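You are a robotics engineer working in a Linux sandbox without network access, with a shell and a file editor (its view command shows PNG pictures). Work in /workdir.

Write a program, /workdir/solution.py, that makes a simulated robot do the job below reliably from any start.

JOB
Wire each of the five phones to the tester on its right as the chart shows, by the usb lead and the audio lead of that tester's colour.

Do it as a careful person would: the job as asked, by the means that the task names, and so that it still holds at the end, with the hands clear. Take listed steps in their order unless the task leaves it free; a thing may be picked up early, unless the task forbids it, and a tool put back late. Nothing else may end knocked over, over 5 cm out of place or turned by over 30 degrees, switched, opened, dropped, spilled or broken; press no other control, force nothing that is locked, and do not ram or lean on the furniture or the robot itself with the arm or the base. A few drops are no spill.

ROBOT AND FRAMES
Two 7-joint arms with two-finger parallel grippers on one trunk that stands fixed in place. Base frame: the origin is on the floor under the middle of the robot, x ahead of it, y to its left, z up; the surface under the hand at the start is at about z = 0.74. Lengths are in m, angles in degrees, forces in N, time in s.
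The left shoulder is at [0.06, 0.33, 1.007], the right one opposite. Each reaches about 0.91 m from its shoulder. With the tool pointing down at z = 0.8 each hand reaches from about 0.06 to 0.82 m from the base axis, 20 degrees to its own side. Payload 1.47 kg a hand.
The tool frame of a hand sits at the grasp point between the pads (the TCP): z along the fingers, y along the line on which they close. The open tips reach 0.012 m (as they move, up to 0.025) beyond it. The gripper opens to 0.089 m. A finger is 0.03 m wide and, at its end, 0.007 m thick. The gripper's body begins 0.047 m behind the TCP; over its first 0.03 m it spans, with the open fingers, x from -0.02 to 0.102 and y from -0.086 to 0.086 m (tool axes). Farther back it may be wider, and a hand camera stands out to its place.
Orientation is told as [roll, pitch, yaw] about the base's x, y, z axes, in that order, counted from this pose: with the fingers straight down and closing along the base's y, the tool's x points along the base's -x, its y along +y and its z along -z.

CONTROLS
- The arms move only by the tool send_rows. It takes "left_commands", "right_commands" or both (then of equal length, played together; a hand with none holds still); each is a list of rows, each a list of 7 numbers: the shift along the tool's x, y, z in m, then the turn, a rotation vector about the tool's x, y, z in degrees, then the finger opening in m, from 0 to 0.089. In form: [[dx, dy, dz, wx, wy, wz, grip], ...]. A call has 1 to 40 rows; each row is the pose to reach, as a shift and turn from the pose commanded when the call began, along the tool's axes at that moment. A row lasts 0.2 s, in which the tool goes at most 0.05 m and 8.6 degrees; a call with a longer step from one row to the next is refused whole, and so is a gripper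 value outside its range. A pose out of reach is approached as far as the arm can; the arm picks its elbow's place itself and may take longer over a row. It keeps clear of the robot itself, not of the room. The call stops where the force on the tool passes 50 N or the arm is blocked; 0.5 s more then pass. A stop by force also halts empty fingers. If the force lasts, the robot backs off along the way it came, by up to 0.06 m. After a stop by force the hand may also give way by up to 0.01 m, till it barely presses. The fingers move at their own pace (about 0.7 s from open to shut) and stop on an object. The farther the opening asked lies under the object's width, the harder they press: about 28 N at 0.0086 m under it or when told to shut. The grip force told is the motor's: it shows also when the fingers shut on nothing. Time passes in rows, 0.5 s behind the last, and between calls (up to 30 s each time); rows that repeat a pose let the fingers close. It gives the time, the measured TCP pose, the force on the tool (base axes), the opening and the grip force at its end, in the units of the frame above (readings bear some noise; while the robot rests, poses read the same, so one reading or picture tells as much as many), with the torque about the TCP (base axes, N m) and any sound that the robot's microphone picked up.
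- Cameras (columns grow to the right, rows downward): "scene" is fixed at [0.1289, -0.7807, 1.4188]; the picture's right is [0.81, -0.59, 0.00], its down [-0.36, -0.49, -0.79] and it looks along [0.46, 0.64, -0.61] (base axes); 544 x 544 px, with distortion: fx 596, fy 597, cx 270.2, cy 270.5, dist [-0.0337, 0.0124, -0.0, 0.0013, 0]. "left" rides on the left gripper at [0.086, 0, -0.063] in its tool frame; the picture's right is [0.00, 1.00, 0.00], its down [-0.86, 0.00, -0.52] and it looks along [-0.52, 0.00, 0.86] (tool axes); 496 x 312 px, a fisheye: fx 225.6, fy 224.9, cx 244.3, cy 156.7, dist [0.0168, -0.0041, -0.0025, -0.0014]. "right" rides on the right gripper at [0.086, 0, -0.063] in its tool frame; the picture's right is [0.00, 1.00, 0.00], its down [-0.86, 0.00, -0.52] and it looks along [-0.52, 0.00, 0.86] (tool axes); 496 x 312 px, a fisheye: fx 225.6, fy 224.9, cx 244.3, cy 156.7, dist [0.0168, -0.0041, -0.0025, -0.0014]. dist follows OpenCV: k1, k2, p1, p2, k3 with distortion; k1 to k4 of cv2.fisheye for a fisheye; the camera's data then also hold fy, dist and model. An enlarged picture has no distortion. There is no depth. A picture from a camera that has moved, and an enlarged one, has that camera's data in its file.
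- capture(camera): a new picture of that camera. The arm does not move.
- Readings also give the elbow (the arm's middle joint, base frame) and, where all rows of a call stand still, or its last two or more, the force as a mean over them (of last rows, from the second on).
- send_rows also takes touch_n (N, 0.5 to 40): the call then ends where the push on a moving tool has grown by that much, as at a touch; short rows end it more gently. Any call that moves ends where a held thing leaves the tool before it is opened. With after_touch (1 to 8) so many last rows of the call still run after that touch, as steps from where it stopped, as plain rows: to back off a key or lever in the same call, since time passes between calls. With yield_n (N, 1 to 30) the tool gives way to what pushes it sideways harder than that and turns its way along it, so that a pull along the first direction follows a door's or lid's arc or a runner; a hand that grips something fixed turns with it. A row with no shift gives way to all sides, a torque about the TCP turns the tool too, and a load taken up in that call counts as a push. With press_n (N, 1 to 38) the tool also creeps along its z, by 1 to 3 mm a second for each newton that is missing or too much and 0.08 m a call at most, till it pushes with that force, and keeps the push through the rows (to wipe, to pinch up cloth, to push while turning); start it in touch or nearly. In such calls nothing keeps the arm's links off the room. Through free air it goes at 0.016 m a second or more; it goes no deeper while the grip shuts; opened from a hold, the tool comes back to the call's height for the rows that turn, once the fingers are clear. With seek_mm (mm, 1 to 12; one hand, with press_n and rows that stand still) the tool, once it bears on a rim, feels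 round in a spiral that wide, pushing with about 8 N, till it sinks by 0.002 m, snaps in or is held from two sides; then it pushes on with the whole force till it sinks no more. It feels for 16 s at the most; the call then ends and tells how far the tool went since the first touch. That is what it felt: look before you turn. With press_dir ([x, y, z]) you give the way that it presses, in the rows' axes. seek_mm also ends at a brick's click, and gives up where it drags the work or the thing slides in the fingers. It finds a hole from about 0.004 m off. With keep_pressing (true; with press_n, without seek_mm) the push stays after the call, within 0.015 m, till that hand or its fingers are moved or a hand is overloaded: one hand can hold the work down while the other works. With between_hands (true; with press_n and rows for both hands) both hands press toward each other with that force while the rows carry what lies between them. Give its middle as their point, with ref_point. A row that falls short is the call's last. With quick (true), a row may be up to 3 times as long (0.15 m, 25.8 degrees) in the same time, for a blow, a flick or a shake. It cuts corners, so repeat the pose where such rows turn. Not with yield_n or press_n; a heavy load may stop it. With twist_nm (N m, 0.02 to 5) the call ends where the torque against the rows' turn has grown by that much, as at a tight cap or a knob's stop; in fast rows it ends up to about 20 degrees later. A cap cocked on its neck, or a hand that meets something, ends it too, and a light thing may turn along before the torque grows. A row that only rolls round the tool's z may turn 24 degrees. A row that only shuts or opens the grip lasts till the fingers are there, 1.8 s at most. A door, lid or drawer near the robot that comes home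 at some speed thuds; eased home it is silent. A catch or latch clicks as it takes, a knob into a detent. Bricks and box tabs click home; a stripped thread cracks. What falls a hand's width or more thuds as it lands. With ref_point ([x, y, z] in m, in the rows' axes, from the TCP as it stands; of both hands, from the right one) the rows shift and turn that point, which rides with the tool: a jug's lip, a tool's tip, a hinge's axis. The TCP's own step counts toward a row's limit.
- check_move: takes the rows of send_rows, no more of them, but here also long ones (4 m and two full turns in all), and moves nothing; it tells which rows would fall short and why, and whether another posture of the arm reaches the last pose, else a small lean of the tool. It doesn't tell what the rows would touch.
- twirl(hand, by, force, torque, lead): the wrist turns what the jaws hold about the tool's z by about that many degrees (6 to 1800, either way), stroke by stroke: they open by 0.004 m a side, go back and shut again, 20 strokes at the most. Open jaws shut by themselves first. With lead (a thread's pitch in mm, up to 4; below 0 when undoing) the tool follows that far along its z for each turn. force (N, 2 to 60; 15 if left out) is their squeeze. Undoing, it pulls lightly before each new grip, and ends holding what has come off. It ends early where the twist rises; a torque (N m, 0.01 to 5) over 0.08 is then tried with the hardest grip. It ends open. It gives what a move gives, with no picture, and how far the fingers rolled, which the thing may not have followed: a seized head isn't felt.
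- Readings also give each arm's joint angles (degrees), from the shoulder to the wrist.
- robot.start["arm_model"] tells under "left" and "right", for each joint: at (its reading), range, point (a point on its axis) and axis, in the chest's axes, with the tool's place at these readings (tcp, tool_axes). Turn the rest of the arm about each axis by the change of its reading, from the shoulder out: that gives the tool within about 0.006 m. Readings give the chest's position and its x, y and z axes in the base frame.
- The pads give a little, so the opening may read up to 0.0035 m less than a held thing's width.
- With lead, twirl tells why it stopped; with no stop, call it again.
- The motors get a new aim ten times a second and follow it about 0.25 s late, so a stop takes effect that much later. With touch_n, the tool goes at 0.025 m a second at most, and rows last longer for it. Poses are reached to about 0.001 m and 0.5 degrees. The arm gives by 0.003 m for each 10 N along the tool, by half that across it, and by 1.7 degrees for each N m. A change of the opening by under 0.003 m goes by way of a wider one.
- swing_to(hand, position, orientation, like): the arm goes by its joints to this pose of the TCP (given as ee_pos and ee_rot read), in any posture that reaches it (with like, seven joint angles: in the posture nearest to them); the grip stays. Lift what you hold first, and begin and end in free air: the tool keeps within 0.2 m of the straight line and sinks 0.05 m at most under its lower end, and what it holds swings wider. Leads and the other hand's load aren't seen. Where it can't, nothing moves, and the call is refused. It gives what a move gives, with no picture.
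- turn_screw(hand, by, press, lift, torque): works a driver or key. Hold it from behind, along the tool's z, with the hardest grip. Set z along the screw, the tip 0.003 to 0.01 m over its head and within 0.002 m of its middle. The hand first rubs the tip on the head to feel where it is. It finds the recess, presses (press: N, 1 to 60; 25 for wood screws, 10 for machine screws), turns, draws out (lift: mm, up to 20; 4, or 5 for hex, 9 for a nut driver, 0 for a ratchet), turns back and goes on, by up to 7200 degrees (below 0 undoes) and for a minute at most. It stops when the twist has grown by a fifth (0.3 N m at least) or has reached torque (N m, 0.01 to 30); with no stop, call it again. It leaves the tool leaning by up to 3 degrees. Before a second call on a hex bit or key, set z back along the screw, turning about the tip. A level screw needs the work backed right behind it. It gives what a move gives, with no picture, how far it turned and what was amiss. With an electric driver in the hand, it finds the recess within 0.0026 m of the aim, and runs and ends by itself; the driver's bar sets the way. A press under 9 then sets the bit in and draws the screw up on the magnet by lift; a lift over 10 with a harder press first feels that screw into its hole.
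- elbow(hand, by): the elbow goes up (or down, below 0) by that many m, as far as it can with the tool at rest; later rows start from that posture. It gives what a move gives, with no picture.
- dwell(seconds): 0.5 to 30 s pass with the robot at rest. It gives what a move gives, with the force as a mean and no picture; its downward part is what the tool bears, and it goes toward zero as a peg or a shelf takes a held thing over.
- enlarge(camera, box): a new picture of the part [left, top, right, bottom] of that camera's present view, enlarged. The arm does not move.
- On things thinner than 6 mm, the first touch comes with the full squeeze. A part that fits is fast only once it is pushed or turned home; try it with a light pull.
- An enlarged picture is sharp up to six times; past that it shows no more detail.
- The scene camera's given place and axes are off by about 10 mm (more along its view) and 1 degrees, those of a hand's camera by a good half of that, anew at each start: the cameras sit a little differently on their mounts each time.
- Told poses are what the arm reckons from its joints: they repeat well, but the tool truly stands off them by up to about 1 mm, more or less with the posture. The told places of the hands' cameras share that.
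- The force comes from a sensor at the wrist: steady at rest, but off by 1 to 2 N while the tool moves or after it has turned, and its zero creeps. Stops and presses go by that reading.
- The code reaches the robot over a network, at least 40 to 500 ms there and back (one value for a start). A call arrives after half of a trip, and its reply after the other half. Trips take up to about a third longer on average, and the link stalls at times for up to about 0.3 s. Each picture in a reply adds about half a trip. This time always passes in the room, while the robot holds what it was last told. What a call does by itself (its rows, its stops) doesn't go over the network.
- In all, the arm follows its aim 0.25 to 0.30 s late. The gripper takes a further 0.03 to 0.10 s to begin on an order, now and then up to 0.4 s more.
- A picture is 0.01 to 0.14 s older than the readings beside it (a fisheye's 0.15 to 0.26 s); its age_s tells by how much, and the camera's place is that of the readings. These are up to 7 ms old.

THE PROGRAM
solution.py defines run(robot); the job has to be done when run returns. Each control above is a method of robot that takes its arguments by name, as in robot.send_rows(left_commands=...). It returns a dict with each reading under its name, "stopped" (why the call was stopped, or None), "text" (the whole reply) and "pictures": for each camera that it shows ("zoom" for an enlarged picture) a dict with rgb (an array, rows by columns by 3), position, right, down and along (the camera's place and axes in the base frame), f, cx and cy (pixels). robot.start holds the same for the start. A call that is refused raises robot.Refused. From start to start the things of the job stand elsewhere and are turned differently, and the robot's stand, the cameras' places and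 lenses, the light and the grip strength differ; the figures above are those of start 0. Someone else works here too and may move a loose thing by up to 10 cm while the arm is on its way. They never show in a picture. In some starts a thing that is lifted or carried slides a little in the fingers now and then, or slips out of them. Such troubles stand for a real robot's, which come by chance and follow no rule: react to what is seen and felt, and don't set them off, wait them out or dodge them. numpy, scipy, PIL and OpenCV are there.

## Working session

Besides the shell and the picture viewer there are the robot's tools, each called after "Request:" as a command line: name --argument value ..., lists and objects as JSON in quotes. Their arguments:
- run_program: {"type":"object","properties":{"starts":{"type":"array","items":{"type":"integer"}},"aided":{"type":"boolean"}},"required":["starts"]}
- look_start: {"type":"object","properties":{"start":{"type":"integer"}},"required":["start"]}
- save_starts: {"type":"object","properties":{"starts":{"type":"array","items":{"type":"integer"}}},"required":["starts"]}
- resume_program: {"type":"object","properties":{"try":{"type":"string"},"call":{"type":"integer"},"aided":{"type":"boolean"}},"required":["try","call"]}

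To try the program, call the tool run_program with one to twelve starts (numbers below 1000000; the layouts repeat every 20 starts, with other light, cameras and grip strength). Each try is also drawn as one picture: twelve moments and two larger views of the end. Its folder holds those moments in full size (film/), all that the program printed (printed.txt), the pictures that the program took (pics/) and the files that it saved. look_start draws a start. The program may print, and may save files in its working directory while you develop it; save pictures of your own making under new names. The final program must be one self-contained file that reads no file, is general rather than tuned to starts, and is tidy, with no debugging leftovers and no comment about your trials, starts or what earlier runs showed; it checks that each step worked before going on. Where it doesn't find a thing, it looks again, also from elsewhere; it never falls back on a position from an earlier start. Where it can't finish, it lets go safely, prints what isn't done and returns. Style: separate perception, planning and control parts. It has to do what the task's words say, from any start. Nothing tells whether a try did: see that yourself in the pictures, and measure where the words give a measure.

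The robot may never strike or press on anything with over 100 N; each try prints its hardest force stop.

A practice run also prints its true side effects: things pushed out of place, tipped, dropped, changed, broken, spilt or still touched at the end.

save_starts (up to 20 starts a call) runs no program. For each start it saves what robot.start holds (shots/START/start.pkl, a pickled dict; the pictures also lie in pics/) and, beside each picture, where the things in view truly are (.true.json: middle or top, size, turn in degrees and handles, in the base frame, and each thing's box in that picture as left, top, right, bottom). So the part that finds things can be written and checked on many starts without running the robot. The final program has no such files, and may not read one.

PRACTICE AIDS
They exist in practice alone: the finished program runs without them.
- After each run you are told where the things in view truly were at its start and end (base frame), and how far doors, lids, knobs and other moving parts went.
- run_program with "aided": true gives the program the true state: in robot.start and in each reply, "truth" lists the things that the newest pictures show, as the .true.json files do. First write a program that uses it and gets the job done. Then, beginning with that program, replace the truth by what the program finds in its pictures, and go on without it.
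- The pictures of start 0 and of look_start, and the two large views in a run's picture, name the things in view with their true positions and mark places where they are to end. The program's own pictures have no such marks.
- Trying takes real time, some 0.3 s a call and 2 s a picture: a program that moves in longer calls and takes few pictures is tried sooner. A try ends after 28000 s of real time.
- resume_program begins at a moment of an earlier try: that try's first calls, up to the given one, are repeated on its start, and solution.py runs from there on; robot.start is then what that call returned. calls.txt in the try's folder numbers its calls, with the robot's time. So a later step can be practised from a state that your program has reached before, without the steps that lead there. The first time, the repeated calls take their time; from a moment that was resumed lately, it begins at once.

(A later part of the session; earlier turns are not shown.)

```bash
cd /workdir && cat src/00_head.py src/10_view.py src/20_rack.py
```

```text
"""Wires five phones to their testers with the usb and audio leads of each tester's colour.

Each lead is lifted by its bend, which frees it from the others, and laid down in front of its
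station; then its plugs are picked up one by one and pushed home. The file has four parts:
the model of the things, perception, planning and control; run() at the end ties them together.

Lengths are in m and angles in radians. Once the rack of stations is found, all places are told
in its frame: the origin lies on the table under the middle of the sockets' face, the first axis
points into the sockets, the second to the left and the third up. A place on the table is a
complex number, ahead + 1j * left, so that multiplying by heading(angle) turns it.
"""
from collections import Counter, defaultdict
from dataclasses import dataclass, field, replace
from functools import cached_property, reduce
from itertools import combinations, product

import cv2
import numpy as np
from scipy import ndimage
from scipy.optimize import least_squares
from scipy.spatial.transform import Rotation

# ======================================================================================
# Model: the robot and the things of the job
# ======================================================================================

MM = 0.001
DEG = np.pi / 180
UP = np.array([0.0, 0.0, 1.0])

SIDES = {"left": 1, "right": -1}
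TOOL_DOWN = np.diag([-1.0, 1.0, -1.0])
FINGER_REACH = 0.026        # from the TCP to the tips of nearly shut fingers
FINGER_HALF_WIDTH = 0.015
FINGER_THICKNESS = 0.007
WIDE_OPEN = 0.089
NOMINAL_TABLE_Z = 0.74

PAINTS = {"red": (3, 0.68), "yellow": (48, 0.75), "green": (129, 0.52), "blue": (220, 0.66), "purple": (270, 0.54)}
COLOURS = list(PAINTS)      # each paint is told by its hue in degrees and its saturation

CABLE_LENGTH = 0.32
CABLE_RADIUS = 0.0015
RELIEF_LENGTH = 0.009       # of the sleeve between a plug's body and its cable
BODY_HEIGHT = 0.0076
EDGE_RADIUS = 0.002         # of a plug's body


@dataclass(frozen=True)
class PlugShape:
    width: float
    length: float
    pin_length: float
    mouth: tuple            # half the width and half the height of its socket's mouth
    held_length: float      # of its outline, as the hand's camera sees it lying level in the fingers


PLUGS = {
    "small": PlugShape(0.0122, 0.0225, 0.007, (0.00475, 0.00185), 0.0242),
    "wide": PlugShape(0.0158, 0.026, 0.009, (0.00655, 0.00285), 0.0285),
    "audio": PlugShape(0.0095, 0.0225, 0.014, (0.0023, 0.0023), 0.0231),
}

# For each lead: the device, the kind of plug and the offset to the left of the station's middle.
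WIRING = {
    "usb": (("phone", "small", 0.0323), ("tester", "wide", -0.0265)),
    "audio": (("phone", "audio", 0.0584), ("tester", "audio", -0.0584)),
}
SOCKET_HEIGHT = 0.0358
SOCKET_RIM = 0.0007
STATION_PITCH = 0.158
PLATE_FRONT = -0.009        # the rack's base plate stands out in front of the face
TESTER_OFFSET, TESTER_WIDTH, TESTER_LENGTH, TESTER_TOP = -0.0425, 0.064, 0.115, 0.049


@dataclass(frozen=True)
class Socket:
    colour: str
    lead: str
    device: str
    kind: str
    left: float

    @property
    def key(self):
        return self.colour, self.lead

    @property
    def point(self):
        return above(1j * self.left, SOCKET_HEIGHT)

    def __str__(self):
        return f"{self.colour} {self.lead} lead into the {self.device}"


def sockets_of(colours):
    """All sockets of a rack whose testers have these colours from left to right."""
    return [Socket(colour, lead, device, kind, ((len(colours) - 1) / 2 - index) * STATION_PITCH + offset)
            for index, colour in enumerate(colours)
            for lead, ends in WIRING.items() for device, kind, offset in ends]


@dataclass(frozen=True)
class Frame:
    """A level frame, given by its origin and yaw in the robot's base frame."""
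    origin: np.ndarray
    yaw: float = 0.0

    def to_base(self, points):
        return self.origin + np.asarray(points, float) @ turn(yaw=self.yaw).T

    def from_base(self, points):
        return (np.asarray(points, float) - self.origin) @ turn(yaw=self.yaw)


def heading(angle):
    return np.exp(1j * np.asarray(angle))


def wrap(angle):
    return (angle + np.pi) % (2 * np.pi) - np.pi


def turn(roll=0.0, pitch=0.0, yaw=0.0):
    return Rotation.from_euler("xyz", [roll, pitch, yaw]).as_matrix()


def lattice(aheads, lefts):
    """All places with one of these distances ahead and one of these to the left."""
    return (np.reshape(aheads, (-1, 1)) + 1j * np.asarray(lefts)).ravel()


def rectangle(back, front, half_width):
    """The corners of a rectangle that lies along the first axis."""
    return lattice([back, front], [-half_width, half_width])[[0, 1, 3, 2]]


def above(places, height):
    """The points at that height over places on the table."""
    return np.stack(np.broadcast_arrays(np.real(places), np.imag(places), height), axis=-1)


def under(point):
    return complex(point[0], point[1])


# ======================================================================================
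# Perception: pictures
# ======================================================================================

class View:
    """A picture with its camera's pose in some frame, corrected by the error of the camera's mount."""

    def __init__(self, picture, frame, mount_error):
        self.picture = picture
        self.rgb = picture["rgb"]
        told = np.stack([picture["right"], picture["down"], picture["along"]], axis=1)
        self.position = frame.from_base(picture["position"] + told @ mount_error[:3])
        self.axes = turn(yaw=-frame.yaw) @ told @ Rotation.from_rotvec(mount_error[3:]).as_matrix()

    def project(self, points):
        picture = self.picture
        x, y, z = np.moveaxis((np.asarray(points) - self.position) @ self.axes, -1, 0)
        if picture.get("model") == "fisheye":
            radius = np.hypot(x, y) + 1e-12
            angle = np.arctan2(radius, z)
            scale = angle * np.polyval([*picture["dist"][::-1], 1.0], angle ** 2) / radius
        else:
            scale = 1 / np.maximum(z, 1e-6)
        return np.stack([picture["f"] * x * scale + picture["cx"],
                         picture.get("fy", picture["f"]) * y * scale + picture["cy"]], axis=-1)

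    def shows(self, points, margin=1):
        pixels = self.project(points)
        size = np.array(self.rgb.shape[1::-1])
        return np.all((pixels >= margin) & (pixels <= size - 1 - margin), axis=-1)

    def sample(self, points, images):
        """The values of images that lie like the picture, at a two-dimensional array of points."""
        pixels = self.project(points).astype(np.float32)
        return np.stack([cv2.remap(image, pixels, None, cv2.INTER_LINEAR) for image in images])


def colour_strengths(rgb):
    """For each of the five colours, the share of each pixel that it covers."""
    image = rgb.astype(np.float32)
    some = image[::4, ::4].reshape(-1, 3)
    top = some.max(axis=1)
    grey = some[(np.ptp(some, axis=1) < 0.25 * top) & (top > 70) & (top < 250)]
    if len(grey) > 50:
        cast = np.median(grey, axis=0)
        image *= cast.mean() / cast
    hue, saturation, value = cv2.split(cv2.cvtColor(image, cv2.COLOR_RGB2HSV))
    strengths = []
    for own_hue, own_saturation in PAINTS.values():
        gap = np.abs(hue - own_hue)
        chroma = np.clip((27 - np.minimum(gap, 360 - gap)) / 10, 0, 1) * saturation * value
        vivid = np.clip((chroma / (value + 10) / own_saturation - 0.2) / 0.62, 0, 1)
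        strengths.append(np.maximum(cv2.dilate(vivid, disc(2)) * chroma / (cv2.dilate(chroma, disc(2)) + 1), vivid ** 2))
    return np.stack(strengths)


def disc(radius):
    return cv2.getStructuringElement(cv2.MORPH_ELLIPSE, (2 * radius + 1, 2 * radius + 1))


class Grid:
    """Square cells that cover a level rectangle; images on it have rows ahead and columns to the left."""

    def __init__(self, low, high, cell):
        self.low, self.cell = low, cell
        self.places = np.arange(low.real, high.real, cell)[:, None] + 1j * np.arange(low.imag, high.imag, cell)
        self.shape = self.places.shape

    def cells(self, length):
        return max(1, round(length / self.cell))

    def pixels(self, places):
        offsets = (np.ravel(places) - self.low) / self.cell
        return np.column_stack([offsets.imag, offsets.real]).astype(np.float32)

    def read(self, image, places):
        """The image's values at places on the table, 0 outside of it."""
        count = np.size(places)
        block = np.resize(self.pixels(places), (count // 256 + 1, 256, 2))
        return cv2.remap(image, block, None, cv2.INTER_LINEAR).ravel()[:count].reshape(np.shape(places))

    def paint(self, mask, places, width=None, value=1):
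        """Paints the line of that width through these places, or without a width the area that they bound."""
        pixels = [np.round(16 * self.pixels(places)).astype(np.int32)]
        if width:
            cv2.polylines(mask, pixels, False, value, self.cells(width), shift=4)
        else:
            cv2.fillPoly(mask, pixels, value, shift=4)


class Patch:
    """The colours of thin things in a level plane, as one enlarged view shows them, seen from above."""

    def __init__(self, view, grid, height):
        self.grid = grid
        self.eye, self.eye_height = under(view.position), view.position[2] - height
        corners = self.eye + lattice([0, 0.1], [0, 0.1]) * heading(np.angle(under(view.axes[:, 2])))
        mapping = cv2.getPerspectiveTransform(np.float32(view.project(above(corners, height))), grid.pixels(corners))
        self.seen, *strengths = (cv2.warpPerspective(image, mapping, grid.shape[::-1]) for image in
                                 [np.ones(view.rgb.shape[:2], np.float32), *colour_strengths(view.rgb)])
        size = tuple(count // grid.cells(0.004) for count in grid.shape[::-1])
        known = cv2.resize(self.seen, size, interpolation=cv2.INTER_AREA) > 0.99
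        self.strengths = [self.without_ground(strength, known) for strength in strengths]

    @staticmethod
    def without_ground(strength, known):
        """Takes away what belongs to broad coloured areas, such as mats."""
        coarse = cv2.resize(strength, known.shape[::-1], interpolation=cv2.INTER_AREA)
        lowest = cv2.erode(np.where(known, coarse, 1), np.ones((9, 9), np.uint8))
        ground = cv2.dilate(np.where(known, lowest, 0), np.ones((11, 11), np.uint8))
        ground = cv2.resize(np.minimum(ground, 0.6), strength.shape[::-1])
        return np.maximum(strength - ground, 0) / (1 - ground)

    def slant(self, place):
        """How far a thing at this place seems to shift for each unit of its height."""
        return (place - self.eye) / self.eye_height


def own_and_other(strengths, colour):
    """The strength of one colour, and that of the strongest other one."""
    others = list(strengths)
    return others.pop(COLOURS.index(colour)), reduce(np.maximum, others)


# ======================================================================================
# Perception: the rack and its sockets
# ======================================================================================

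LEAST_CONTRAST = 0.25
# The kinds of socket that are sought, how far off, at which depths of the camera, and how many a hand must see.
CALIBRATION_ROUNDS = [(["wide"], 0.036, (-0.016, 0, 0.016), 4), (PLUGS, 0.01, (-0.008, 0.008), 8), (PLUGS, 0.003, (0,), 12)]


def find_testers(view):
    """Lists (colour, middle of the front edge) of what looks like a tester's top: a patch of its
    colour and size that ends sharply at the far end and on the side away from the camera."""
    grid = Grid(0.3 - 0.7j, 1.05 + 0.7j, 2 * MM)
    length, width, band = grid.cells(TESTER_LENGTH), grid.cells(TESTER_WIDTH), 4
    on_the_left = grid.places.imag > view.position[1]
    found = []
    for colour, strength in zip(COLOURS, view.sample(above(grid.places, TESTER_TOP), colour_strengths(view.rgb))):
        top = cv2.morphologyEx(strength, cv2.MORPH_CLOSE, disc(7))
        beyond = np.roll(cv2.blur(top, (width, band)), -(length + band) // 2, axis=0)
        strip = cv2.blur(top, (band, length))
        beside = np.where(on_the_left, *(np.roll(strip, way * (width + band) // 2, axis=1) for way in (-1, 1)))
        score = cv2.blur(top, (width, length)) - beyond - beside
        peaks = (score > 0.45) & (score == ndimage.maximum_filter(score, 41))
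        found += [(colour, place - TESTER_LENGTH / 2) for place in grid.places[peaks]]
    return found


def find_rack(views):
    """The rack's rough frame and its testers' colours from left to right, or None if they are not
    all seen in a row. The views are told in a frame on the table under the robot."""
    testers = [tester for view in views for tester in find_testers(view)]
    best, best_votes = None, 0
    for _, anchor in testers:
        slots = {}
        for colour, place in testers:
            shift = place - anchor
            slot = round(shift.imag / STATION_PITCH)
            if abs(shift.imag - slot * STATION_PITCH) < 0.03 and abs(shift.real) < 0.02 + 0.1 * abs(shift.imag):
                slots.setdefault((-slot, colour), []).append(place)
        order = sorted(slots)
        whole = (sorted(colour for _, colour in order) == sorted(COLOURS)
                 and np.all(np.diff([slot for slot, _ in order]) == 1))
        votes = sum(map(len, slots.values()))
        if whole and votes > best_votes:
            places = np.array([np.mean(slots[key]) for key in order])
            yaw = np.median([np.angle(one - other) for one, other in combinations(places, 2)]) - np.pi / 2
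            middle = places.mean() - 1j * TESTER_OFFSET * heading(yaw)
            best = Frame(above(middle, NOMINAL_TABLE_Z), yaw), [colour for _, colour in order]
            best_votes = votes
    return best


def mouth_outline(kind, grown):
    """Offsets, left + 1j * up, round a socket's mouth, that far outside of it."""
    half_width, half_height = PLUGS[kind].mouth
    if kind == "audio":
        return (half_width + grown) * heading(np.linspace(0, 2 * np.pi, 24, endpoint=False))
    steps = np.linspace(-0.85, 0.85, 6)
    return np.concatenate([lattice(steps * half_width, [-half_height - grown, half_height + grown]),
                           lattice([-half_width - grown, half_width + grown], steps * half_height)])


def find_socket(view, socket, reach):
    """The contrast and the middle of the clearest dark mouth in a light rim within reach of the socket's place."""
    if not view.shows(socket.point, margin=10):
        return 0, socket.point
    cell = 0.15 * MM if reach < 0.008 else 0.3 * MM
    span, pad = round(reach / cell), round(0.008 / cell)
    steps = np.arange(-span - pad, span + pad + 1) * cell
    points = socket.point + np.stack(np.meshgrid(0.0, steps, steps, indexing="ij"), axis=-1)[0]
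    face = view.sample(points, [view.rgb.astype(np.float32).mean(axis=2)])[0]
    face = np.log(cv2.GaussianBlur(face, (0, 0), 1) + 12)

    def along_outline(grown):
        shifts = mouth_outline(socket.kind, grown) / cell + pad * (1 + 1j)
        return np.stack([face[round(shift.real):, round(shift.imag):][:2 * span + 1, :2 * span + 1] for shift in shifts])

    rises = np.tanh((along_outline(SOCKET_RIM / 2) - along_outline(-0.6 * SOCKET_RIM)) / 0.5)
    score = cv2.GaussianBlur(rises.mean(axis=0) - 0.5 * rises.std(axis=0), (0, 0), 1)
    peak = np.unravel_index(np.argmax(score), score.shape)
    if score[peak] <= 0:
        return 0, socket.point
    weights = np.clip(score - 0.8 * score[peak], 0, None)
    labels, _ = ndimage.label(weights > 0)
    middle = np.array(ndimage.center_of_mass(weights * (labels == labels[peak])))
    return score[peak], socket.point + np.append(0, (middle - span) * cell)


def adjust(rack, sightings):
    """Fits the rack's frame and the cameras' mount errors to sightings (side, picture, socket, pixel).
    The hands may disagree a little about where the rack is, so each gets its own frame."""
    def unpack(values):
        return {side: (Frame(rack.origin + values[:3] + own[6:], rack.yaw + values[3]), own[:6])
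                for side, own in zip(SIDES, values[4:].reshape(2, 9))}

    def misfits(values):
        fitted = unpack(values)
        seen = [(View(picture, *fitted[side]).project(socket.point) - pixel) / (0.003 * picture["f"])
                for side, picture, socket, pixel in sightings]
        return np.concatenate([*seen, values / doubts])

    doubts = np.array([0.03, 0.03, 2 * MM, 0.05] + 2 * ([5 * MM, 5 * MM, 10 * MM] + [0.5 * DEG] * 3 + [0.7 * MM] * 3))
    return unpack(least_squares(misfits, np.zeros(len(doubts)), x_scale=doubts, loss="soft_l1", f_scale=1.5).x)


def calibrate(rack, shots):
    """Each hand's frame and mount error from shots (side, picture, sockets in it), or None if too few
    sockets are seen. The wide sockets, which are like nothing else, are sought first and farthest,
    and also as they would look from a camera that sits nearer or farther off."""
    fitted = {side: (rack, np.zeros(6)) for side in SIDES}
    for kinds, reach, depths, least in CALIBRATION_ROUNDS:
        sightings = []
        for side, picture, sockets in shots:
            frame, mount_error = fitted[side]
            for socket in (socket for socket in sockets if socket.kind in kinds):
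                views = [View(picture, frame, mount_error + [0, 0, depth, 0, 0, 0]) for depth in depths]
                contrast, point, view = max(((*find_socket(view, socket, reach), view) for view in views), key=lambda find: find[0])
                if contrast > LEAST_CONTRAST:
                    sightings.append((side, picture, socket, view.project(point)))
        log('sightings', [sum(sighting[0] == side for sighting in sightings) for side in SIDES])  #DBG
        if any(sum(sighting[0] == side for sighting in sightings) < least for side in SIDES):
            return None
        fitted = adjust(rack, sightings)
    return fitted
```

```bash
cd /workdir && cat src/30_leads.py
```

```text
# ======================================================================================
# Perception: plugs and cables
# ======================================================================================

TRACE_STEP = 4 * MM


@dataclass(eq=False)
class Plug:
    """A plug's body as seen: its middle on the table, the way that it points and its size."""
    colour: str
    middle: complex
    yaw: float
    length: float
    width: float
    misfit: float = 0.0

    def at(self, offsets):
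        return self.middle + offsets * heading(self.yaw)

    @property
    def front(self):
        return self.at(self.length / 2)

    @property
    def tail(self):
        return self.at(-self.length / 2 - RELIEF_LENGTH)

    def unlikeness(self, kind):
        """How badly its size fits that kind, lying flat or on its side, in mm."""
        shape = PLUGS[kind]
        across = min(abs(self.width - shape.width), abs(self.width - BODY_HEIGHT) + 1.5 * MM)
        return (across + 0.4 * abs(self.length - shape.length)) / MM

    @property
    def kind(self):
        return min(PLUGS, key=self.unlikeness)

    def outline(self, margin=0.0):
        return self.at(rectangle(-self.length / 2 - margin, self.length / 2 + margin, self.width / 2 + margin))

    def pin_outline(self):
        shape = PLUGS[self.kind]
        return self.at(rectangle(0, self.length / 2 + shape.pin_length, shape.mouth[0]))


def outside_of_plug(offsets, length, width, slant):
    """How far offsets lie outside of the outline of a rounded body and its sleeve, seen at a slant."""
    ahead, left = offsets.real, np.abs(offsets.imag)
    sweep = slant * BODY_HEIGHT / 3
    normal = 1j * heading(np.angle(slant))
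    body = reduce(np.maximum, [np.abs(ahead) - length / 2 - abs(sweep.real), left - width / 2 - abs(sweep.imag),
                               np.abs((offsets / normal).real) - abs(normal.real) * length / 2 - abs(normal.imag) * width / 2])
    radius = np.interp(ahead, [-length / 2 - RELIEF_LENGTH, -length / 2], [2 * MM, 2.8 * MM])
    return np.minimum(body, np.maximum(left - radius * np.hypot(1, slant.imag), ahead))


def fit_plug(patch, guess):
    """Fits the outline of a plug to its colour in the patch. Other cables may cover it or lie beside it."""
    window = Grid(-0.021 - 0.014j, 0.022 + 0.0141j, 0.7 * MM)
    places = guess.at(window.places)
    own, other = own_and_other([patch.grid.read(strength, places) for strength in patch.strengths], guess.colour)
    trusted = np.maximum(1 - 2 * cv2.dilate(other, disc(1)), 0) * patch.grid.read(patch.seen, places)
    slant = patch.slant(guess.middle) / heading(guess.yaw)

    def misfits(values, softness):
        outside = outside_of_plug((window.places - under(values)) / heading(values[2]), *values[3:], slant)
        gap = own - (0.5 - 0.5 * np.tanh(outside / softness))
        weights = trusted / (1 + (gap > 0) * np.square(np.square(np.maximum(outside, 0) / (2.5 * softness))))
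        return np.append(gap * weights, (values[3:] - [0.023, 0.012]) / (4 * MM))

    values = np.array([0, 0, 0, guess.length, guess.width])
    for softness in (1.3 * MM, 0.7 * MM):
        fit = least_squares(misfits, values, x_scale=[MM, MM, 0.1, MM, MM], args=(softness,), max_nfev=10, ftol=3e-3)
        values = fit.x
    inside = outside_of_plug((window.places - under(values)) / heading(values[2]), *values[3:], slant) < 0
    misfit = np.sqrt(2 * fit.cost / (trusted[inside].sum() + 1)) + 0.3 * (1 - np.sum(own[inside]) / (inside.sum() + 1))
    return Plug(guess.colour, guess.at(under(values)), wrap(guess.yaw + values[2]), *values[3:], misfit)


def plug_guesses(grid, strengths, colour):
    """Rough plugs, the likeliest first: thick spots of a colour with a cable behind and none around."""
    own, other = own_and_other(strengths, colour)
    other = cv2.dilate(other, disc(grid.cells(1 * MM)))
    bridged = np.maximum(own, np.minimum(cv2.morphologyEx(own, cv2.MORPH_CLOSE, disc(grid.cells(3.5 * MM))), other))
    thickness = cv2.distanceTransform((bridged > 0.5).astype(np.uint8), cv2.DIST_L2, 3) * grid.cell
    stride = grid.cells(1.6 * MM)
    middles = grid.places[::stride, ::stride][thickness[::stride, ::stride] > 3.1 * MM]
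    middles = middles[::1 + len(middles) // 800]
    if not len(middles):
        return []
    maybe_own = np.maximum(bridged, 0.6 * other)
    yaws, widths = np.arange(0, 2 * np.pi, 12 * DEG), (0.0095, 0.015)
    aheads, sides = np.array([-9, -4.5, 0, 4.5, 9]) * MM, np.array([-1, 1])
    scores = []
    for width in widths:
        parts = [(1.0, maybe_own, lattice(aheads, sides * (width / 2 - 1.5 * MM))),
                 (0.5, maybe_own, lattice([-0.016, -0.019, -0.022], [0])),
                 (-0.5, own, lattice(aheads, sides * (width / 2 + 4 * MM))),
                 (-0.4, own, lattice([0.0175], [-0.003, 0, 0.003])),
                 (-0.3, own, lattice([-0.019], sides * 0.006))]
        scores.append(sum(weight * grid.read(image, middles[:, None, None] + np.outer(heading(yaws), offsets)).mean(axis=-1)
                          for weight, image, offsets in parts))
    scores, guesses = np.array(scores), []
    while scores.max() > 0.9 and len(guesses) < 8:
        which, where, way = np.unravel_index(np.argmax(scores), scores.shape)
        guesses.append(Plug(colour, middles[where], yaws[way], 0.023, widths[which]))
        offsets = (middles - middles[where]) / heading(yaws[way])
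        scores[:, (np.abs(offsets.real) < 0.018) & (np.abs(offsets.imag) < 0.008)] = 0
    return guesses


def trace_cable(grid, ridge, start, yaw, ends=()):
    """Follows a cable from a start by a beam search. For each plug of ends that a cable of the right
    length can reach, and under None for the best open path, gives (share of it seen, path)."""
    turns = np.array([0, -6, 6, -14, 14, -26, 26]) * DEG
    places, ways, scores = np.array([start]), heading([yaw]), np.zeros(1)
    history, results = [], {}

    def path_to(index):
        path = []
        for earlier, parents in reversed(history):
            path.append(earlier[index])
            index = parents[index]
        return np.array([start, *path[::-1]])

    for count in range(1, round(1.08 * CABLE_LENGTH / TRACE_STEP) + 1):
        ways = ways[:, None] * heading(turns)
        gains = grid.read(ridge, places[:, None, None] + ways[..., None] * [TRACE_STEP / 2, TRACE_STEP]).mean(axis=-1)
        scores = (scores[:, None] + gains - 1.2 * turns ** 2).ravel()
        places, ways = (places[:, None] + TRACE_STEP * ways).ravel(), ways.ravel()
        order = np.argsort(-scores)
        cells = np.round(places / (2.5 * MM))
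        keys = 1e6 * cells.real + 1e2 * cells.imag + np.round(np.angle(ways) / (15 * DEG))
        kept = order[np.sort(np.unique(keys[order], return_index=True)[1])[:200]]
        places, ways, scores = places[kept], ways[kept], scores[kept]
        history.append((places, kept // len(turns)))
        length = count * TRACE_STEP
        if count == round(0.88 * CABLE_LENGTH / TRACE_STEP):
            results[None] = scores[0] / count, path_to(0)
        for end in ends if length > 0.82 * CABLE_LENGTH else []:
            misses = np.abs((places - end.tail) / (3 * MM)) ** 2 + np.abs((ways - heading(end.yaw)) / 0.5) ** 2
            shares = (scores - misses - ((length - CABLE_LENGTH) / 0.015) ** 2) / count
            if shares.max() > results.get(end, (0.5,))[0]:
                results[end] = shares.max(), path_to(shares.argmax())
    return results


@dataclass(eq=False)
class End:
    """A loose end of a lead: its socket, its plug if that is seen, and its cable's path from there on in even steps."""
    socket: Socket
    plug: Plug = None
    path: np.ndarray = None


@dataclass(eq=False)
class Lead:
    """A lead that is not yet fully plugged in."""
    ends: list
    whole: bool             # whether its cable is followed all the way from one loose plug to the other

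    @property
    def key(self):
        return self.ends[0].socket.key

    @property
    def plugs(self):
        return [end.plug for end in self.ends if end.plug]

    @property
    def paths(self):
        return [end.path for end in self.ends if end.path is not None]


class Table:
    """What some views show of the leads on the table."""

    def __init__(self, views, grid, height=BODY_HEIGHT / 2):
        self.grid = grid
        self.patches = [Patch(view, grid, height) for view in views]
        self.strengths = np.zeros((len(COLOURS), *grid.shape), np.float32)
        nearest = np.full(grid.shape, np.inf)
        for patch in self.patches:
            aside = np.abs(grid.places[0].imag - patch.eye.imag)
            better = (cv2.erode(patch.seen, disc(3)) > 0.99) & (aside < nearest)
            np.copyto(self.strengths, patch.strengths, where=better)
            np.copyto(nearest, aside, where=better)
        self.found = {}

    def plugs(self, colour):
        """The loose plugs of a colour."""
        if colour not in self.found:
            plugs = []
            for guess in plug_guesses(self.grid, self.strengths, colour):
                corners = guess.at(lattice([-0.022, 0.018], [-0.012, 0.012]))
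                plug = fit_plug(max(self.patches, key=lambda patch: self.grid.read(patch.seen, corners).sum()
                                    - abs(patch.slant(guess.middle))), guess)
                is_new = all(abs(plug.middle - other.middle) > 7 * MM for other in plugs)
                if is_new and plug.misfit < 0.45 and plug.unlikeness(plug.kind) < 4:
                    plugs.append(plug)
            self.found[colour] = plugs
        return self.found[colour]

    def ridge(self, colour):
        """High along the middle of that colour's cables, and fair where another colour may hide them."""
        own, other = own_and_other(self.strengths, colour)
        return cv2.GaussianBlur(np.maximum(own, 0.55 * other), (0, 0), 0.7 * MM / self.grid.cell)

    def leads(self, colour, sockets, seated):
        """The leads of a colour that have open sockets; the plugs seen are shared out by size and cable."""
        groups = [group for name in WIRING
                  if (group := [socket for socket in sockets if socket.key == (colour, name) and socket not in seated])]
        if not groups:
            return []
        plugs, ridge = self.plugs(colour)[:6], self.ridge(colour)
        traces = {plug: trace_cable(self.grid, ridge, plug.tail, plug.yaw + np.pi, set(plugs) - {plug}) for plug in plugs}

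        def readings(sockets):
            for pair in product([None, *plugs], repeat=len(sockets)):
                seen = [plug for plug in pair if plug]
                if len(set(seen)) < len(seen):
                    continue
                links = [(*traces[one][other], one) for one in seen for other in seen if other in traces[one]]
                if links:
                    share, path, start = max(links, key=lambda link: link[0])
                    paths = {plug: path if plug is start else path[::-1] for plug in seen}
                else:
                    share = max((traces[plug][None][0] for plug in seen), default=0.6)
                    paths = {plug: traces[plug][None][1] for plug in seen}
                cost = 25 * (0.8 - share) + sum(plug.unlikeness(socket.kind) + 3 * plug.misfit if plug else 8
                                                for plug, socket in zip(pair, sockets))
                if len(seen) == 2:
                    cost += 4 * (not links) + 0.5 * (seen[0].middle.imag < seen[1].middle.imag)
                yield cost, Lead([End(socket, plug, paths.get(plug)) for socket, plug in zip(sockets, pair)], bool(links))

        def shares_no_plug(choice):
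            seen = [plug for _, lead in choice for plug in lead.plugs]
            return len(set(seen)) == len(seen)

        choices = filter(shares_no_plug, product(*(list(readings(group)) for group in groups)))
        leads = [lead for _, lead in min(choices, key=lambda choice: sum(cost for cost, _ in choice))]
        for lead in leads:
            if len(lead.ends) == 1 and not lead.plugs:
                lead.ends[0].path = self.path_to_rack(next(socket for socket in seated if socket.key == lead.key))
        return leads

    def path_to_rack(self, socket):
        """The path of the cable that hangs from a socket, from its far end on, or None."""
        tail = complex(-PLUGS[socket.kind].length - RELIEF_LENGTH, socket.left)
        slant = min((patch.slant(tail) for patch in self.patches), key=abs)
        start = tail + slant * (SOCKET_HEIGHT - BODY_HEIGHT / 2)
        share, path = trace_cable(self.grid, self.ridge(socket.colour), start, np.pi)[None]
        return path[::-1] if share > 0.55 else None

    def cover(self, colour, places):
        """How strongly other colours show, instead of this one, at these places."""
        own, other = own_and_other([self.grid.read(strength, places) for strength in self.strengths], colour)
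        return other * (own < 0.4)


def find_cable_again(table, colour, piece):
    """The small shift at which a piece of cable shows in another view, or None."""
    shifts = lattice(*[np.arange(-0.008, 0.0081, 0.0005)] * 2)
    shares = table.grid.read(table.ridge(colour), shifts[:, None] + piece).mean(axis=1) - 8 * np.abs(shifts)
    return shifts[shares.argmax()] if shares.max() > 0.62 else None


def patch_before_rack(view, point):
    """What a view shows round a point before the face, in the level plane through it."""
    low, high = under(point) - 0.045 - 0.02j, under(point) + 0.018 + 0.02j
    return Patch(view, Grid(low, complex(min(high.real, -3 * MM), high.imag), 0.3 * MM), point[2])


def find_held_plug(view, socket, front):
    """The middle of the front of a held plug's body, which should be about that point, and the angle by
    which it points down; None if it is not seen. A plug that points down looks shorter; it was taken
    with its lowest edge on the table. The sleeve tells where it is sideways, as no finger hides that."""
    shape, patch = PLUGS[socket.kind], patch_before_rack(view, front)
    plug = fit_plug(patch, Plug(socket.colour, under(front) - shape.length / 2, 0.0, shape.length, shape.width))
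    rear = plug.at(-plug.length / 2)
    log('fit', cmm(plug.front - under(front)), 'yaw %.1f %.1fx%.1f m%.2f' % (plug.yaw / DEG, plug.length * 1e3, plug.width * 1e3, plug.misfit))  #DBG
    if plug.misfit > 0.5 or abs(plug.front - under(front)) > 8 * MM:
        return None

    slant, droops = patch.slant(rear).real, np.arange(-12, 45, 0.5) * DEG
    sines, cosines = np.sin(droops), np.cos(droops)
    changes = ((shape.length - 2 * EDGE_RADIUS) * (cosines - 1 - slant * sines)
               + (BODY_HEIGHT - 2 * EDGE_RADIUS) * (sines + slant * (cosines - 1)))
    best = np.argmin(np.abs(shape.held_length + changes - plug.length))
    rises = np.maximum(shape.pin_length * sines + (shape.mouth[1] - BODY_HEIGHT / 2) * cosines, -shape.length * sines)
    rise = max(rises[best], 0)

    lefts = front[1] + np.arange(-25, 26) * 0.2 * MM
    sleeve = lattice(rear.real - slant * BODY_HEIGHT / 3 - np.arange(1, 5) * MM, lefts).reshape(4, -1)
    weights = np.clip(patch.grid.read(patch.strengths[COLOURS.index(socket.colour)], sleeve).mean(axis=0) - 0.2, 1e-6, None)
    ahead = plug.front.real - rise * patch.slant(plug.front).real
    return np.array([ahead, np.average(lefts, weights=weights), front[2] + rise]), droops[best]


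def looks_seated(view, socket):
    """Whether a plug's body shows before the socket and ends where a seated one does."""
    shape, patch = PLUGS[socket.kind], patch_before_rack(view, socket.point)
    own = patch.strengths[COLOURS.index(socket.colour)]
    rear = complex(-shape.length, socket.left)
    flanks = np.array([-1, 1]) * (shape.width / 2 - 1.2 * MM)
    inside, behind = (patch.grid.read(own, rear + lattice(aheads, flanks)) for aheads in ([0.003, 0.006], [-0.0055, -0.007]))
    log('seat', socket, np.round(inside, 1), np.round(behind, 1))  #DBG
    return inside.mean() > 0.4 and behind.min() < 0.6
```

```bash
cd /workdir && cat src/40_plan.py
```

```text
# ======================================================================================
# Planning: reach
# ======================================================================================

SHOULDER = np.array([0.06, 0.33, 1.007])
WRIST_HEIGHT = 0.273        # above the finger tips
WRIST_RANGE = (0.25, 0.694)     # of its level distance from the shoulder


def pose_at(place, height, yaw=0.0, pitch=0.0, roll=0.0):
    return np.array([place.real, place.imag, height, roll, pitch, yaw], float)


def own_yaw(side, yaw):
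    """That yaw, counted within the range through which this hand's wrist can turn."""
    middle = SIDES[side] * 115 * DEG
    return middle + wrap(yaw - middle)


@dataclass
class Arm:
    """What one arm can reach near the table."""
    side: str
    frame: Frame

    @property
    def sign(self):
        return SIDES[self.side]

    def outwards(self, place):
        """How far a place lies out to this arm's own side."""
        return self.sign * self.frame.to_base(above(place, 0))[1]

    def reaches(self, places, yaw=0.0, pitch=0.0):
        shoulder = under(self.frame.from_base(SHOULDER * [1, self.sign, 1]))
        distances = np.abs(places + WRIST_HEIGHT * np.sin(pitch) * heading(yaw) - shoulder)
        return (WRIST_RANGE[0] < distances) & (distances < WRIST_RANGE[1])

    def least_turn(self, place):
        """The wrist turns far to its own side, but to the other only this far, and less the farther out it is."""
        return max(-50 + 92 * self.outwards(place), -45) * DEG

    def way_to_hold(self, plug, socket):
        """The yaw and the pitch at which the hand can take a plug and bring it home, or None."""
        turned, least = self.sign * own_yaw(self.side, plug.yaw), self.least_turn(plug.middle)
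        if not least - 15 * DEG < turned < 170 * DEG:
            return None
        yaw = self.sign * max(turned, least)
        for pitch in np.arange(0, -13, -1) * DEG:
            if self.reaches(plug.middle, yaw, pitch) and self.reaches(1j * socket.left - GRASP_BACK, 0, pitch):
                return yaw, pitch
        return None


# ======================================================================================
# Planning: grasps
# ======================================================================================

GRASP_BACK = 0.018          # from a plug body's front to the middle of the fingers
OVER_CABLES = 0.003         # a height at which the finger tips pass over cables and still get a plug


@dataclass
class Grasp:
    """Where and how far the finger tips go down, along which way the thing lies between them, and how open they are."""
    place: complex
    yaw: float
    opening: float
    height: float = None    # None: till they feel the table


class Room:
    """What is in the way on the table: cables, and solid things such as plugs and the rack."""

    def __init__(self, table, seated, leaving=None):
        """The lead that is leaving does not count."""
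        grid = self.grid = table.grid
        thin = (table.strengths > 0.4).astype(np.uint8)
        solids = (grid.places.real > PLATE_FRONT).astype(np.uint8)
        for plug in (plug for colour in COLOURS for plug in table.plugs(colour)):
            own = thin[COLOURS.index(plug.colour)]
            grid.paint(own, plug.outline(2.5 * MM), value=0)
            grid.paint(own, [plug.middle, plug.tail], 9 * MM, value=0)
            if not (leaving and plug in leaving.plugs):
                grid.paint(solids, plug.outline())
                grid.paint(solids, plug.pin_outline())
        for path in leaving.paths if leaving else []:
            grid.paint(thin[COLOURS.index(leaving.key[0])], path, 8 * MM, value=0)
        for socket in seated:
            shape = PLUGS[socket.kind]
            grid.paint(solids, 1j * socket.left + rectangle(-shape.length, 0, shape.width / 2))
            grid.paint(solids, lattice([0, -0.05], [socket.left]), 4 * MM)
        cables = thin.max(axis=0)
        solids |= cv2.morphologyEx(cables, cv2.MORPH_OPEN, disc(grid.cells(4 * MM)))
        self.cables, self.solids = np.float32(cables), np.float32(solids)

    @cached_property
    def distances(self):
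        return [cv2.distanceTransform(np.uint8(mask == 0), cv2.DIST_L2, 3) * np.float32(self.grid.cell)
                for mask in (self.solids, self.cables)]

    def crowding(self, places):
        """The cost of laying a plug on these places (last axis), for want of room round it."""
        from_solids, from_cables = (self.grid.read(distances, places).min(axis=-1) for distances in self.distances)
        return 20 * np.square(1 - np.minimum(from_solids / 0.028, 1)) + 4 * np.square(1 - np.minimum(from_cables / 0.016, 1))

    def grasp_round(self, outline, place, yaw, margins):
        """A grasp that leaves margins to the right and left of an outline, and the shares of the
        fingers' way that solid things and cables take up."""
        lefts = ((outline - place) / heading(yaw)).imag
        edges, sides = np.array([lefts.min(), lefts.max()]), np.array([-1, 1])
        opened = edges + sides * margins
        swept = np.linspace(edges + sides * 1.3 * MM, opened + sides * (FINGER_THICKNESS + MM), 7).ravel()
        swept = place + lattice(np.linspace(-FINGER_HALF_WIDTH, FINGER_HALF_WIDTH, 13), swept) * heading(yaw)
        shares = (np.mean(self.grid.read(mask, swept) > 0.5) for mask in (self.solids, self.cables))
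        return Grasp(place + 1j * opened.mean() * heading(yaw), yaw, np.ptp(opened)), *shares


def plug_grasp(plug, yaw, room):
    """The cost and the best grasp of a plug's body at that yaw; the grasp is None if there is no room for any."""
    outline = replace(plug, width=max(plug.width, PLUGS[plug.kind].width)).outline()
    best = np.inf, None
    for back, *margins in product([0, 4 * MM], *[[4.5 * MM, 3 * MM, 1.5 * MM]] * 2):
        grasp, solids, cables = room.grasp_round(outline, plug.at(plug.length / 2 - GRASP_BACK - back), yaw, margins)
        cost = (back + 9 * MM - sum(margins)) / 0.012 + (cables > 0) + 8 * cables
        if not solids and cost < best[0]:
            best = cost, replace(grasp, height=OVER_CABLES if cables else None)
    return best


def cable_grasps(path, indices, room):
    """Yields (cost, index, grasp) for grasps at points of a cable's path; their yaws point to its start."""
    for index, skew in product(indices, np.array([0, -15, 15]) * DEG):
        held = path[max(index - 4, 0):index + 5]
        yaw = np.angle(held[0] - held[-1]) + skew
        outline = np.add.outer(held, 2.5j * MM * heading(yaw) * np.array([-1, 1]))
        grasp, solids, cables = room.grasp_round(outline, path[index], yaw, np.array([2.5 * MM] * 2))
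        if not solids:
            yield 2 * abs(skew) + 6 * (cables > 0) + 40 * cables, index, grasp


def is_covered(table, plug):
    """Whether a cable of another colour lies on a plug's body."""
    places = plug.at(lattice(np.linspace(-0.45, 0.45, 12) * plug.length, np.array([-0.15, 0.15]) * plug.width))
    return table.cover(plug.colour, places).max() > 0.5


def crossings_over(table, lead):
    """How many cables of other colours lie across a lead."""
    path = lead.paths[0]
    places = np.interp(np.arange(0, len(path) - 1, 0.25), range(len(path)), path)
    return ndimage.label(table.cover(lead.key[0], places) > 0.5)[1]


# ======================================================================================
# Planning: the next step
# ======================================================================================

CARRY_HEIGHT = 0.046        # of the finger tips that carry a plug
DRAG_HEIGHT = 0.01          # of the finger tips that drag a cable
LANDING_GAP = 0.081         # between the plugs of a lead that is laid down by its bend
LOOP_REACH = 0.16           # from the face, of a lead that is plugged in
STEPS_PER_LEAD = 14
FAIR_RISK = 6


@dataclass
class PlugIn:
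    """Take a loose plug to its socket."""
    arm: Arm
    end: End

    @property
    def tag(self):
        return self.end.socket, self.arm.side


@dataclass
class Move:
    """Take a lead by its cable or a plug, and lay it down where it is easier to plug in."""
    arm: Arm
    end: End
    grasp: Grasp
    width: float            # of what is taken
    piece: np.ndarray       # of the lead round the grasp, by which it is found again
    way: list               # of the finger tips
    landing: complex


@dataclass
class Record:
    """What has been tried with one lead."""
    steps: int = 0
    setbacks: Counter = field(default_factory=Counter)  # in plugging in, since it was last moved
    landings: list = field(default_factory=list)
    failed_grasps: list = field(default_factory=list)


def nearness(places, spots, radius=0.012):
    """About 1 for each of the spots that lies at a place, fading with the distance."""
    return sum(np.exp(-np.abs((places - spot) / radius) ** 2) for spot in spots)


class Planner:
    """Keeps count of what is done and what was tried, and picks the next step from a look at the table."""

    def __init__(self, sockets, frame):
        self.sockets, self.seated = sockets, set()
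        self.arms = [Arm(side, frame) for side in SIDES]
        self.records = defaultdict(Record)

    @property
    def open_sockets(self):
        return [socket for socket in self.sockets if socket not in self.seated]

    def note(self, step, worked):
        record = self.records[step.end.socket.key]
        record.steps += 1
        if isinstance(step, PlugIn) and worked:
            self.seated.add(step.end.socket)
        elif isinstance(step, PlugIn):
            record.setbacks[step.tag] += 1
        elif worked:
            record.landings.append(step.landing)
            record.setbacks.clear()
        else:
            record.failed_grasps.append(step.grasp.place)

    def next_step(self, table):
        """The most promising step, or None. Leads are plugged in from where they lie while that is safe,
        those that are half done first; only then are leads moved."""
        leads = [lead for colour in COLOURS for lead in table.leads(colour, self.sockets, self.seated) if lead.paths]
        room, offers = Room(table, self.seated), []
        for lead in (lead for lead in leads if self.records[lead.key].steps < STEPS_PER_LEAD):
            own = list(self.plug_ins(table, room, lead))
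            if min((risk for risk, _ in own), default=np.inf) > FAIR_RISK:
                own += self.moves(table, room, lead)
            urgency = 4 * (len(lead.ends) == 1) - self.harm_to_others(lead, leads)
            offers += [(risk - urgency, step) for risk, step in own]
        log('leads', [(l.key[0][0] + l.key[1][0], [e.plug and (cmm(e.plug.middle), round(e.plug.yaw / DEG)) for e in l.ends]) for l in leads if self.records[l.key].steps or not l.whole])  #DBG
        log('offers', ' '.join('%s%s:%.1f' % (type(s).__name__[0], short(s), c) for c, s in sorted(offers, key=lambda o: o[0])[:14]))  #DBG
        return min(offers, key=lambda offer: offer[0])[1] if offers else None

    def station_of(self, lead):
        return 1j * np.mean([socket.left for socket in self.sockets if socket.key == lead.key])

    def harm_to_others(self, lead, leads):
        """The cost of the loose plugs that a lead's loop may come to lie on. It trails to where the lead is now."""
        if len(lead.ends) == 1:
            return 0
        station = self.station_of(lead)
        way = np.angle(lead.paths[0].mean() - 0.05 - station)
        plugs = np.array([plug.middle for other in leads if other is not lead for plug in other.plugs], complex)
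        offsets = (plugs - station) / heading(way)
        half_width = 0.07 if lead.key[1] == "audio" else 0.045
        inside = np.minimum(half_width - np.abs(offsets.imag), LOOP_REACH - offsets.real)
        usb_waits = lead.key[1] == "audio" and any(other.key == (lead.key[0], "usb") for other in leads)
        return np.sum(1 + np.tanh(inside / 0.015)) + usb_waits

    # ---- Plugging in

    def plug_ins(self, table, room, lead):
        """Yields (risk, step) for the ways to plug in an end of a lead from where it lies."""
        record = self.records[lead.key]
        for end, arm in product(lead.ends, self.arms):
            hold = end.plug and arm.way_to_hold(end.plug, end.socket)
            risk, grasp = plug_grasp(end.plug, hold[0], room) if hold else (0, None)
            if grasp is None:
                continue
            step = PlugIn(arm, end)
            risk += (8 * is_covered(table, end.plug) + 3.5 * record.setbacks[step.tag] - 6 * hold[1]
                     + 4 * abs(wrap(hold[0] - end.plug.yaw)) + 5 * max(-arm.outwards(1j * end.socket.left), 0))
            for other in (other for other in lead.ends if other is not end):
                risk += self.risk_to_other_end(table, room, end, other) + 1.2 * crossings_over(table, lead)
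            yield risk, step

    @staticmethod
    def risk_to_other_end(table, room, end, other):
        """The other plug stays where it is and turns about; it must be easy to take afterwards."""
        if other.plug is None:
            return 10
        plugs = [plug for colour in COLOURS for plug in table.plugs(colour) if plug not in (end.plug, other.plug)]
        start = end.plug.middle
        way = 1j * end.socket.left - 0.06 - start
        share = np.clip(((other.plug.middle - start) / way).real, 0, 1)
        passes_it = share > 0 and (way.imag > 0) == (other.plug.middle.imag > start.imag) and abs(way.imag) > 0.02
        return (min(plug_grasp(other.plug, other.plug.yaw, room)[0], 9) / 1.5 + 7 * is_covered(table, other.plug)
                + 4 * nearness(other.plug.middle, [plug.middle for plug in plugs], 0.03) + 3 * passes_it)

    # ---- Moving a lead

    def moves(self, table, room, lead):
        """Lists (cost, step) for the ways to make a lead easier to plug in."""
        record, cleared = self.records[lead.key], Room(table, self.seated, lead)
        offers = [offer for end in lead.ends if end.path is not None for offer in self.shifts(table, room, cleared, lead, end)]
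        if len(lead.ends) == 2:
            offers += self.relays(room, cleared, lead)
        return [(cost + 3 * len(record.landings) + 5 * nearness(step.grasp.place, record.failed_grasps), step)
                for cost, step in offers]

    def landings(self, lead, aim, cleared, plug_lefts):
        """Places round an aim, and the cost of laying plugs down at these offsets from each."""
        places = lattice(np.arange(-0.17, -0.054, 0.005), aim.imag + np.arange(-0.12, 0.121, 0.004))
        costs = np.abs((places - aim) / 0.09) ** 2 + 3 * nearness(places, self.records[lead.key].landings)
        for left in plug_lefts:
            costs += cleared.crowding(places[:, None] + lattice(np.arange(-0.024, 0.021, 0.004), [left]))
        return places, costs

    def shifts(self, table, room, cleared, lead, end):
        """Yields (cost, step) for laying one end down so that it points at the rack. It is held by
        the plug, or else by the cable behind it, and then first drawn out backwards."""
        plug = end.plug
        grasps = [(7 + cost + 0.25 * index, grasp, 2 * CABLE_RADIUS, 0.02 + index * TRACE_STEP, end.path[max(index - 8, 0):index + 9])
                  for cost, index, grasp in cable_grasps(end.path, range(2, 24), room)]
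        if plug and not is_covered(table, plug):
            cost, grasp = plug_grasp(plug, plug.yaw, room)
            if grasp:
                piece = np.append(np.linspace(plug.middle, plug.tail, 5), end.path[1:6])
                grasps.append((4 + cost, grasp, PLUGS[plug.kind].width, abs(plug.middle - grasp.place), piece))

        others = [other.plug.middle for other in lead.ends if other is not end and other.plug]
        places, costs = self.landings(lead, 1j * end.socket.left - 0.08, cleared, [0])
        costs += 20 * nearness(places, others, 0.03) + 4 * bool(others)
        for (cost, grasp, width, to_plug, piece), arm in product(grasps, self.arms):
            fair = costs + np.where(arm.reaches(places - to_plug), np.abs(places - to_plug - grasp.place) / 0.1, np.inf)
            if arm.reaches(grasp.place) and fair.min() < np.inf:
                landing, yaw = places[fair.argmin()], wrap(grasp.yaw)
                last_yaw = 0.0 if arm.sign * yaw > arm.least_turn(grasp.place) else arm.sign * np.pi
                by_plug = width > 2 * CABLE_RADIUS
                height, drawn = (CARRY_HEIGHT, 0) if by_plug else (DRAG_HEIGHT, 0.03)
                way = [pose_at(grasp.place - drawn * heading(yaw), height, yaw + last_yaw), pose_at(landing - to_plug, height, last_yaw)]
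                yield cost + fair.min() / 2, Move(arm, end, replace(grasp, yaw=yaw + last_yaw), width, piece, way, landing)

    def relays(self, room, cleared, lead):
        """Yields (cost, step) for lifting a lead by its very middle, which frees it from the others,
        and laying it down on top of them. Lifted elsewhere, it would kink."""
        end = next(end for end in lead.ends if end.path is not None)
        path = end.path
        middle = (len(path) - 1) / 2 if lead.whole else CABLE_LENGTH / 2 / TRACE_STEP
        places, costs = self.landings(lead, self.station_of(lead) - 0.07, cleared, [LANDING_GAP / 2, -LANDING_GAP / 2])
        quarter = np.linspace(0, np.pi / 2, 7)
        for (cost, index, grasp), arm in product(cable_grasps(path, range(int(middle) - 1, int(middle) + 3), room), self.arms):
            hang = (middle + abs(index - middle)) * TRACE_STEP + 0.015
            touch_downs = places + 0.019
            fair = np.where(arm.reaches(touch_downs - hang) & arm.reaches(touch_downs) & (touch_downs.real - hang > -0.29), costs, np.inf)
            if not arm.reaches(grasp.place) or fair.min() == np.inf:
                continue
            touch_down = touch_downs[fair.argmin()]
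            plugs = np.mean([plug.middle for plug in lead.plugs])
            lift_off = complex(np.clip(plugs.real, -0.22, -0.2), plugs.imag)
            inside = path[max(index - 16, 0):index + 17].mean() - grasp.place
            yaw = arm.sign * (15 * DEG + (arm.sign * grasp.yaw - 15 * DEG) % np.pi)
            last_yaw = own_yaw(arm.side, -np.copysign(np.pi / 2, (inside / heading(yaw)).imag))
            if arm.sign * last_yaw < 0:
                continue
            way = [*(pose_at(lift_off + (grasp.place - lift_off) * np.cos(angle), hang * np.sin(angle), yaw) for angle in quarter[1:]),
                   pose_at(lift_off, 1.25 * hang, yaw), pose_at(touch_down, 1.25 * hang, last_yaw),
                   *(pose_at(touch_down - hang * np.sin(angle), max(hang * np.cos(angle), 0.012), last_yaw) for angle in quarter)]
            step = Move(arm, end, replace(grasp, yaw=yaw), 2 * CABLE_RADIUS, path[max(index - 8, 0):index + 9], way, touch_down - 0.019)
            yield 7 + cost + abs(index - middle) + 3 * (not lead.whole) + fair.min() / 2, step
```

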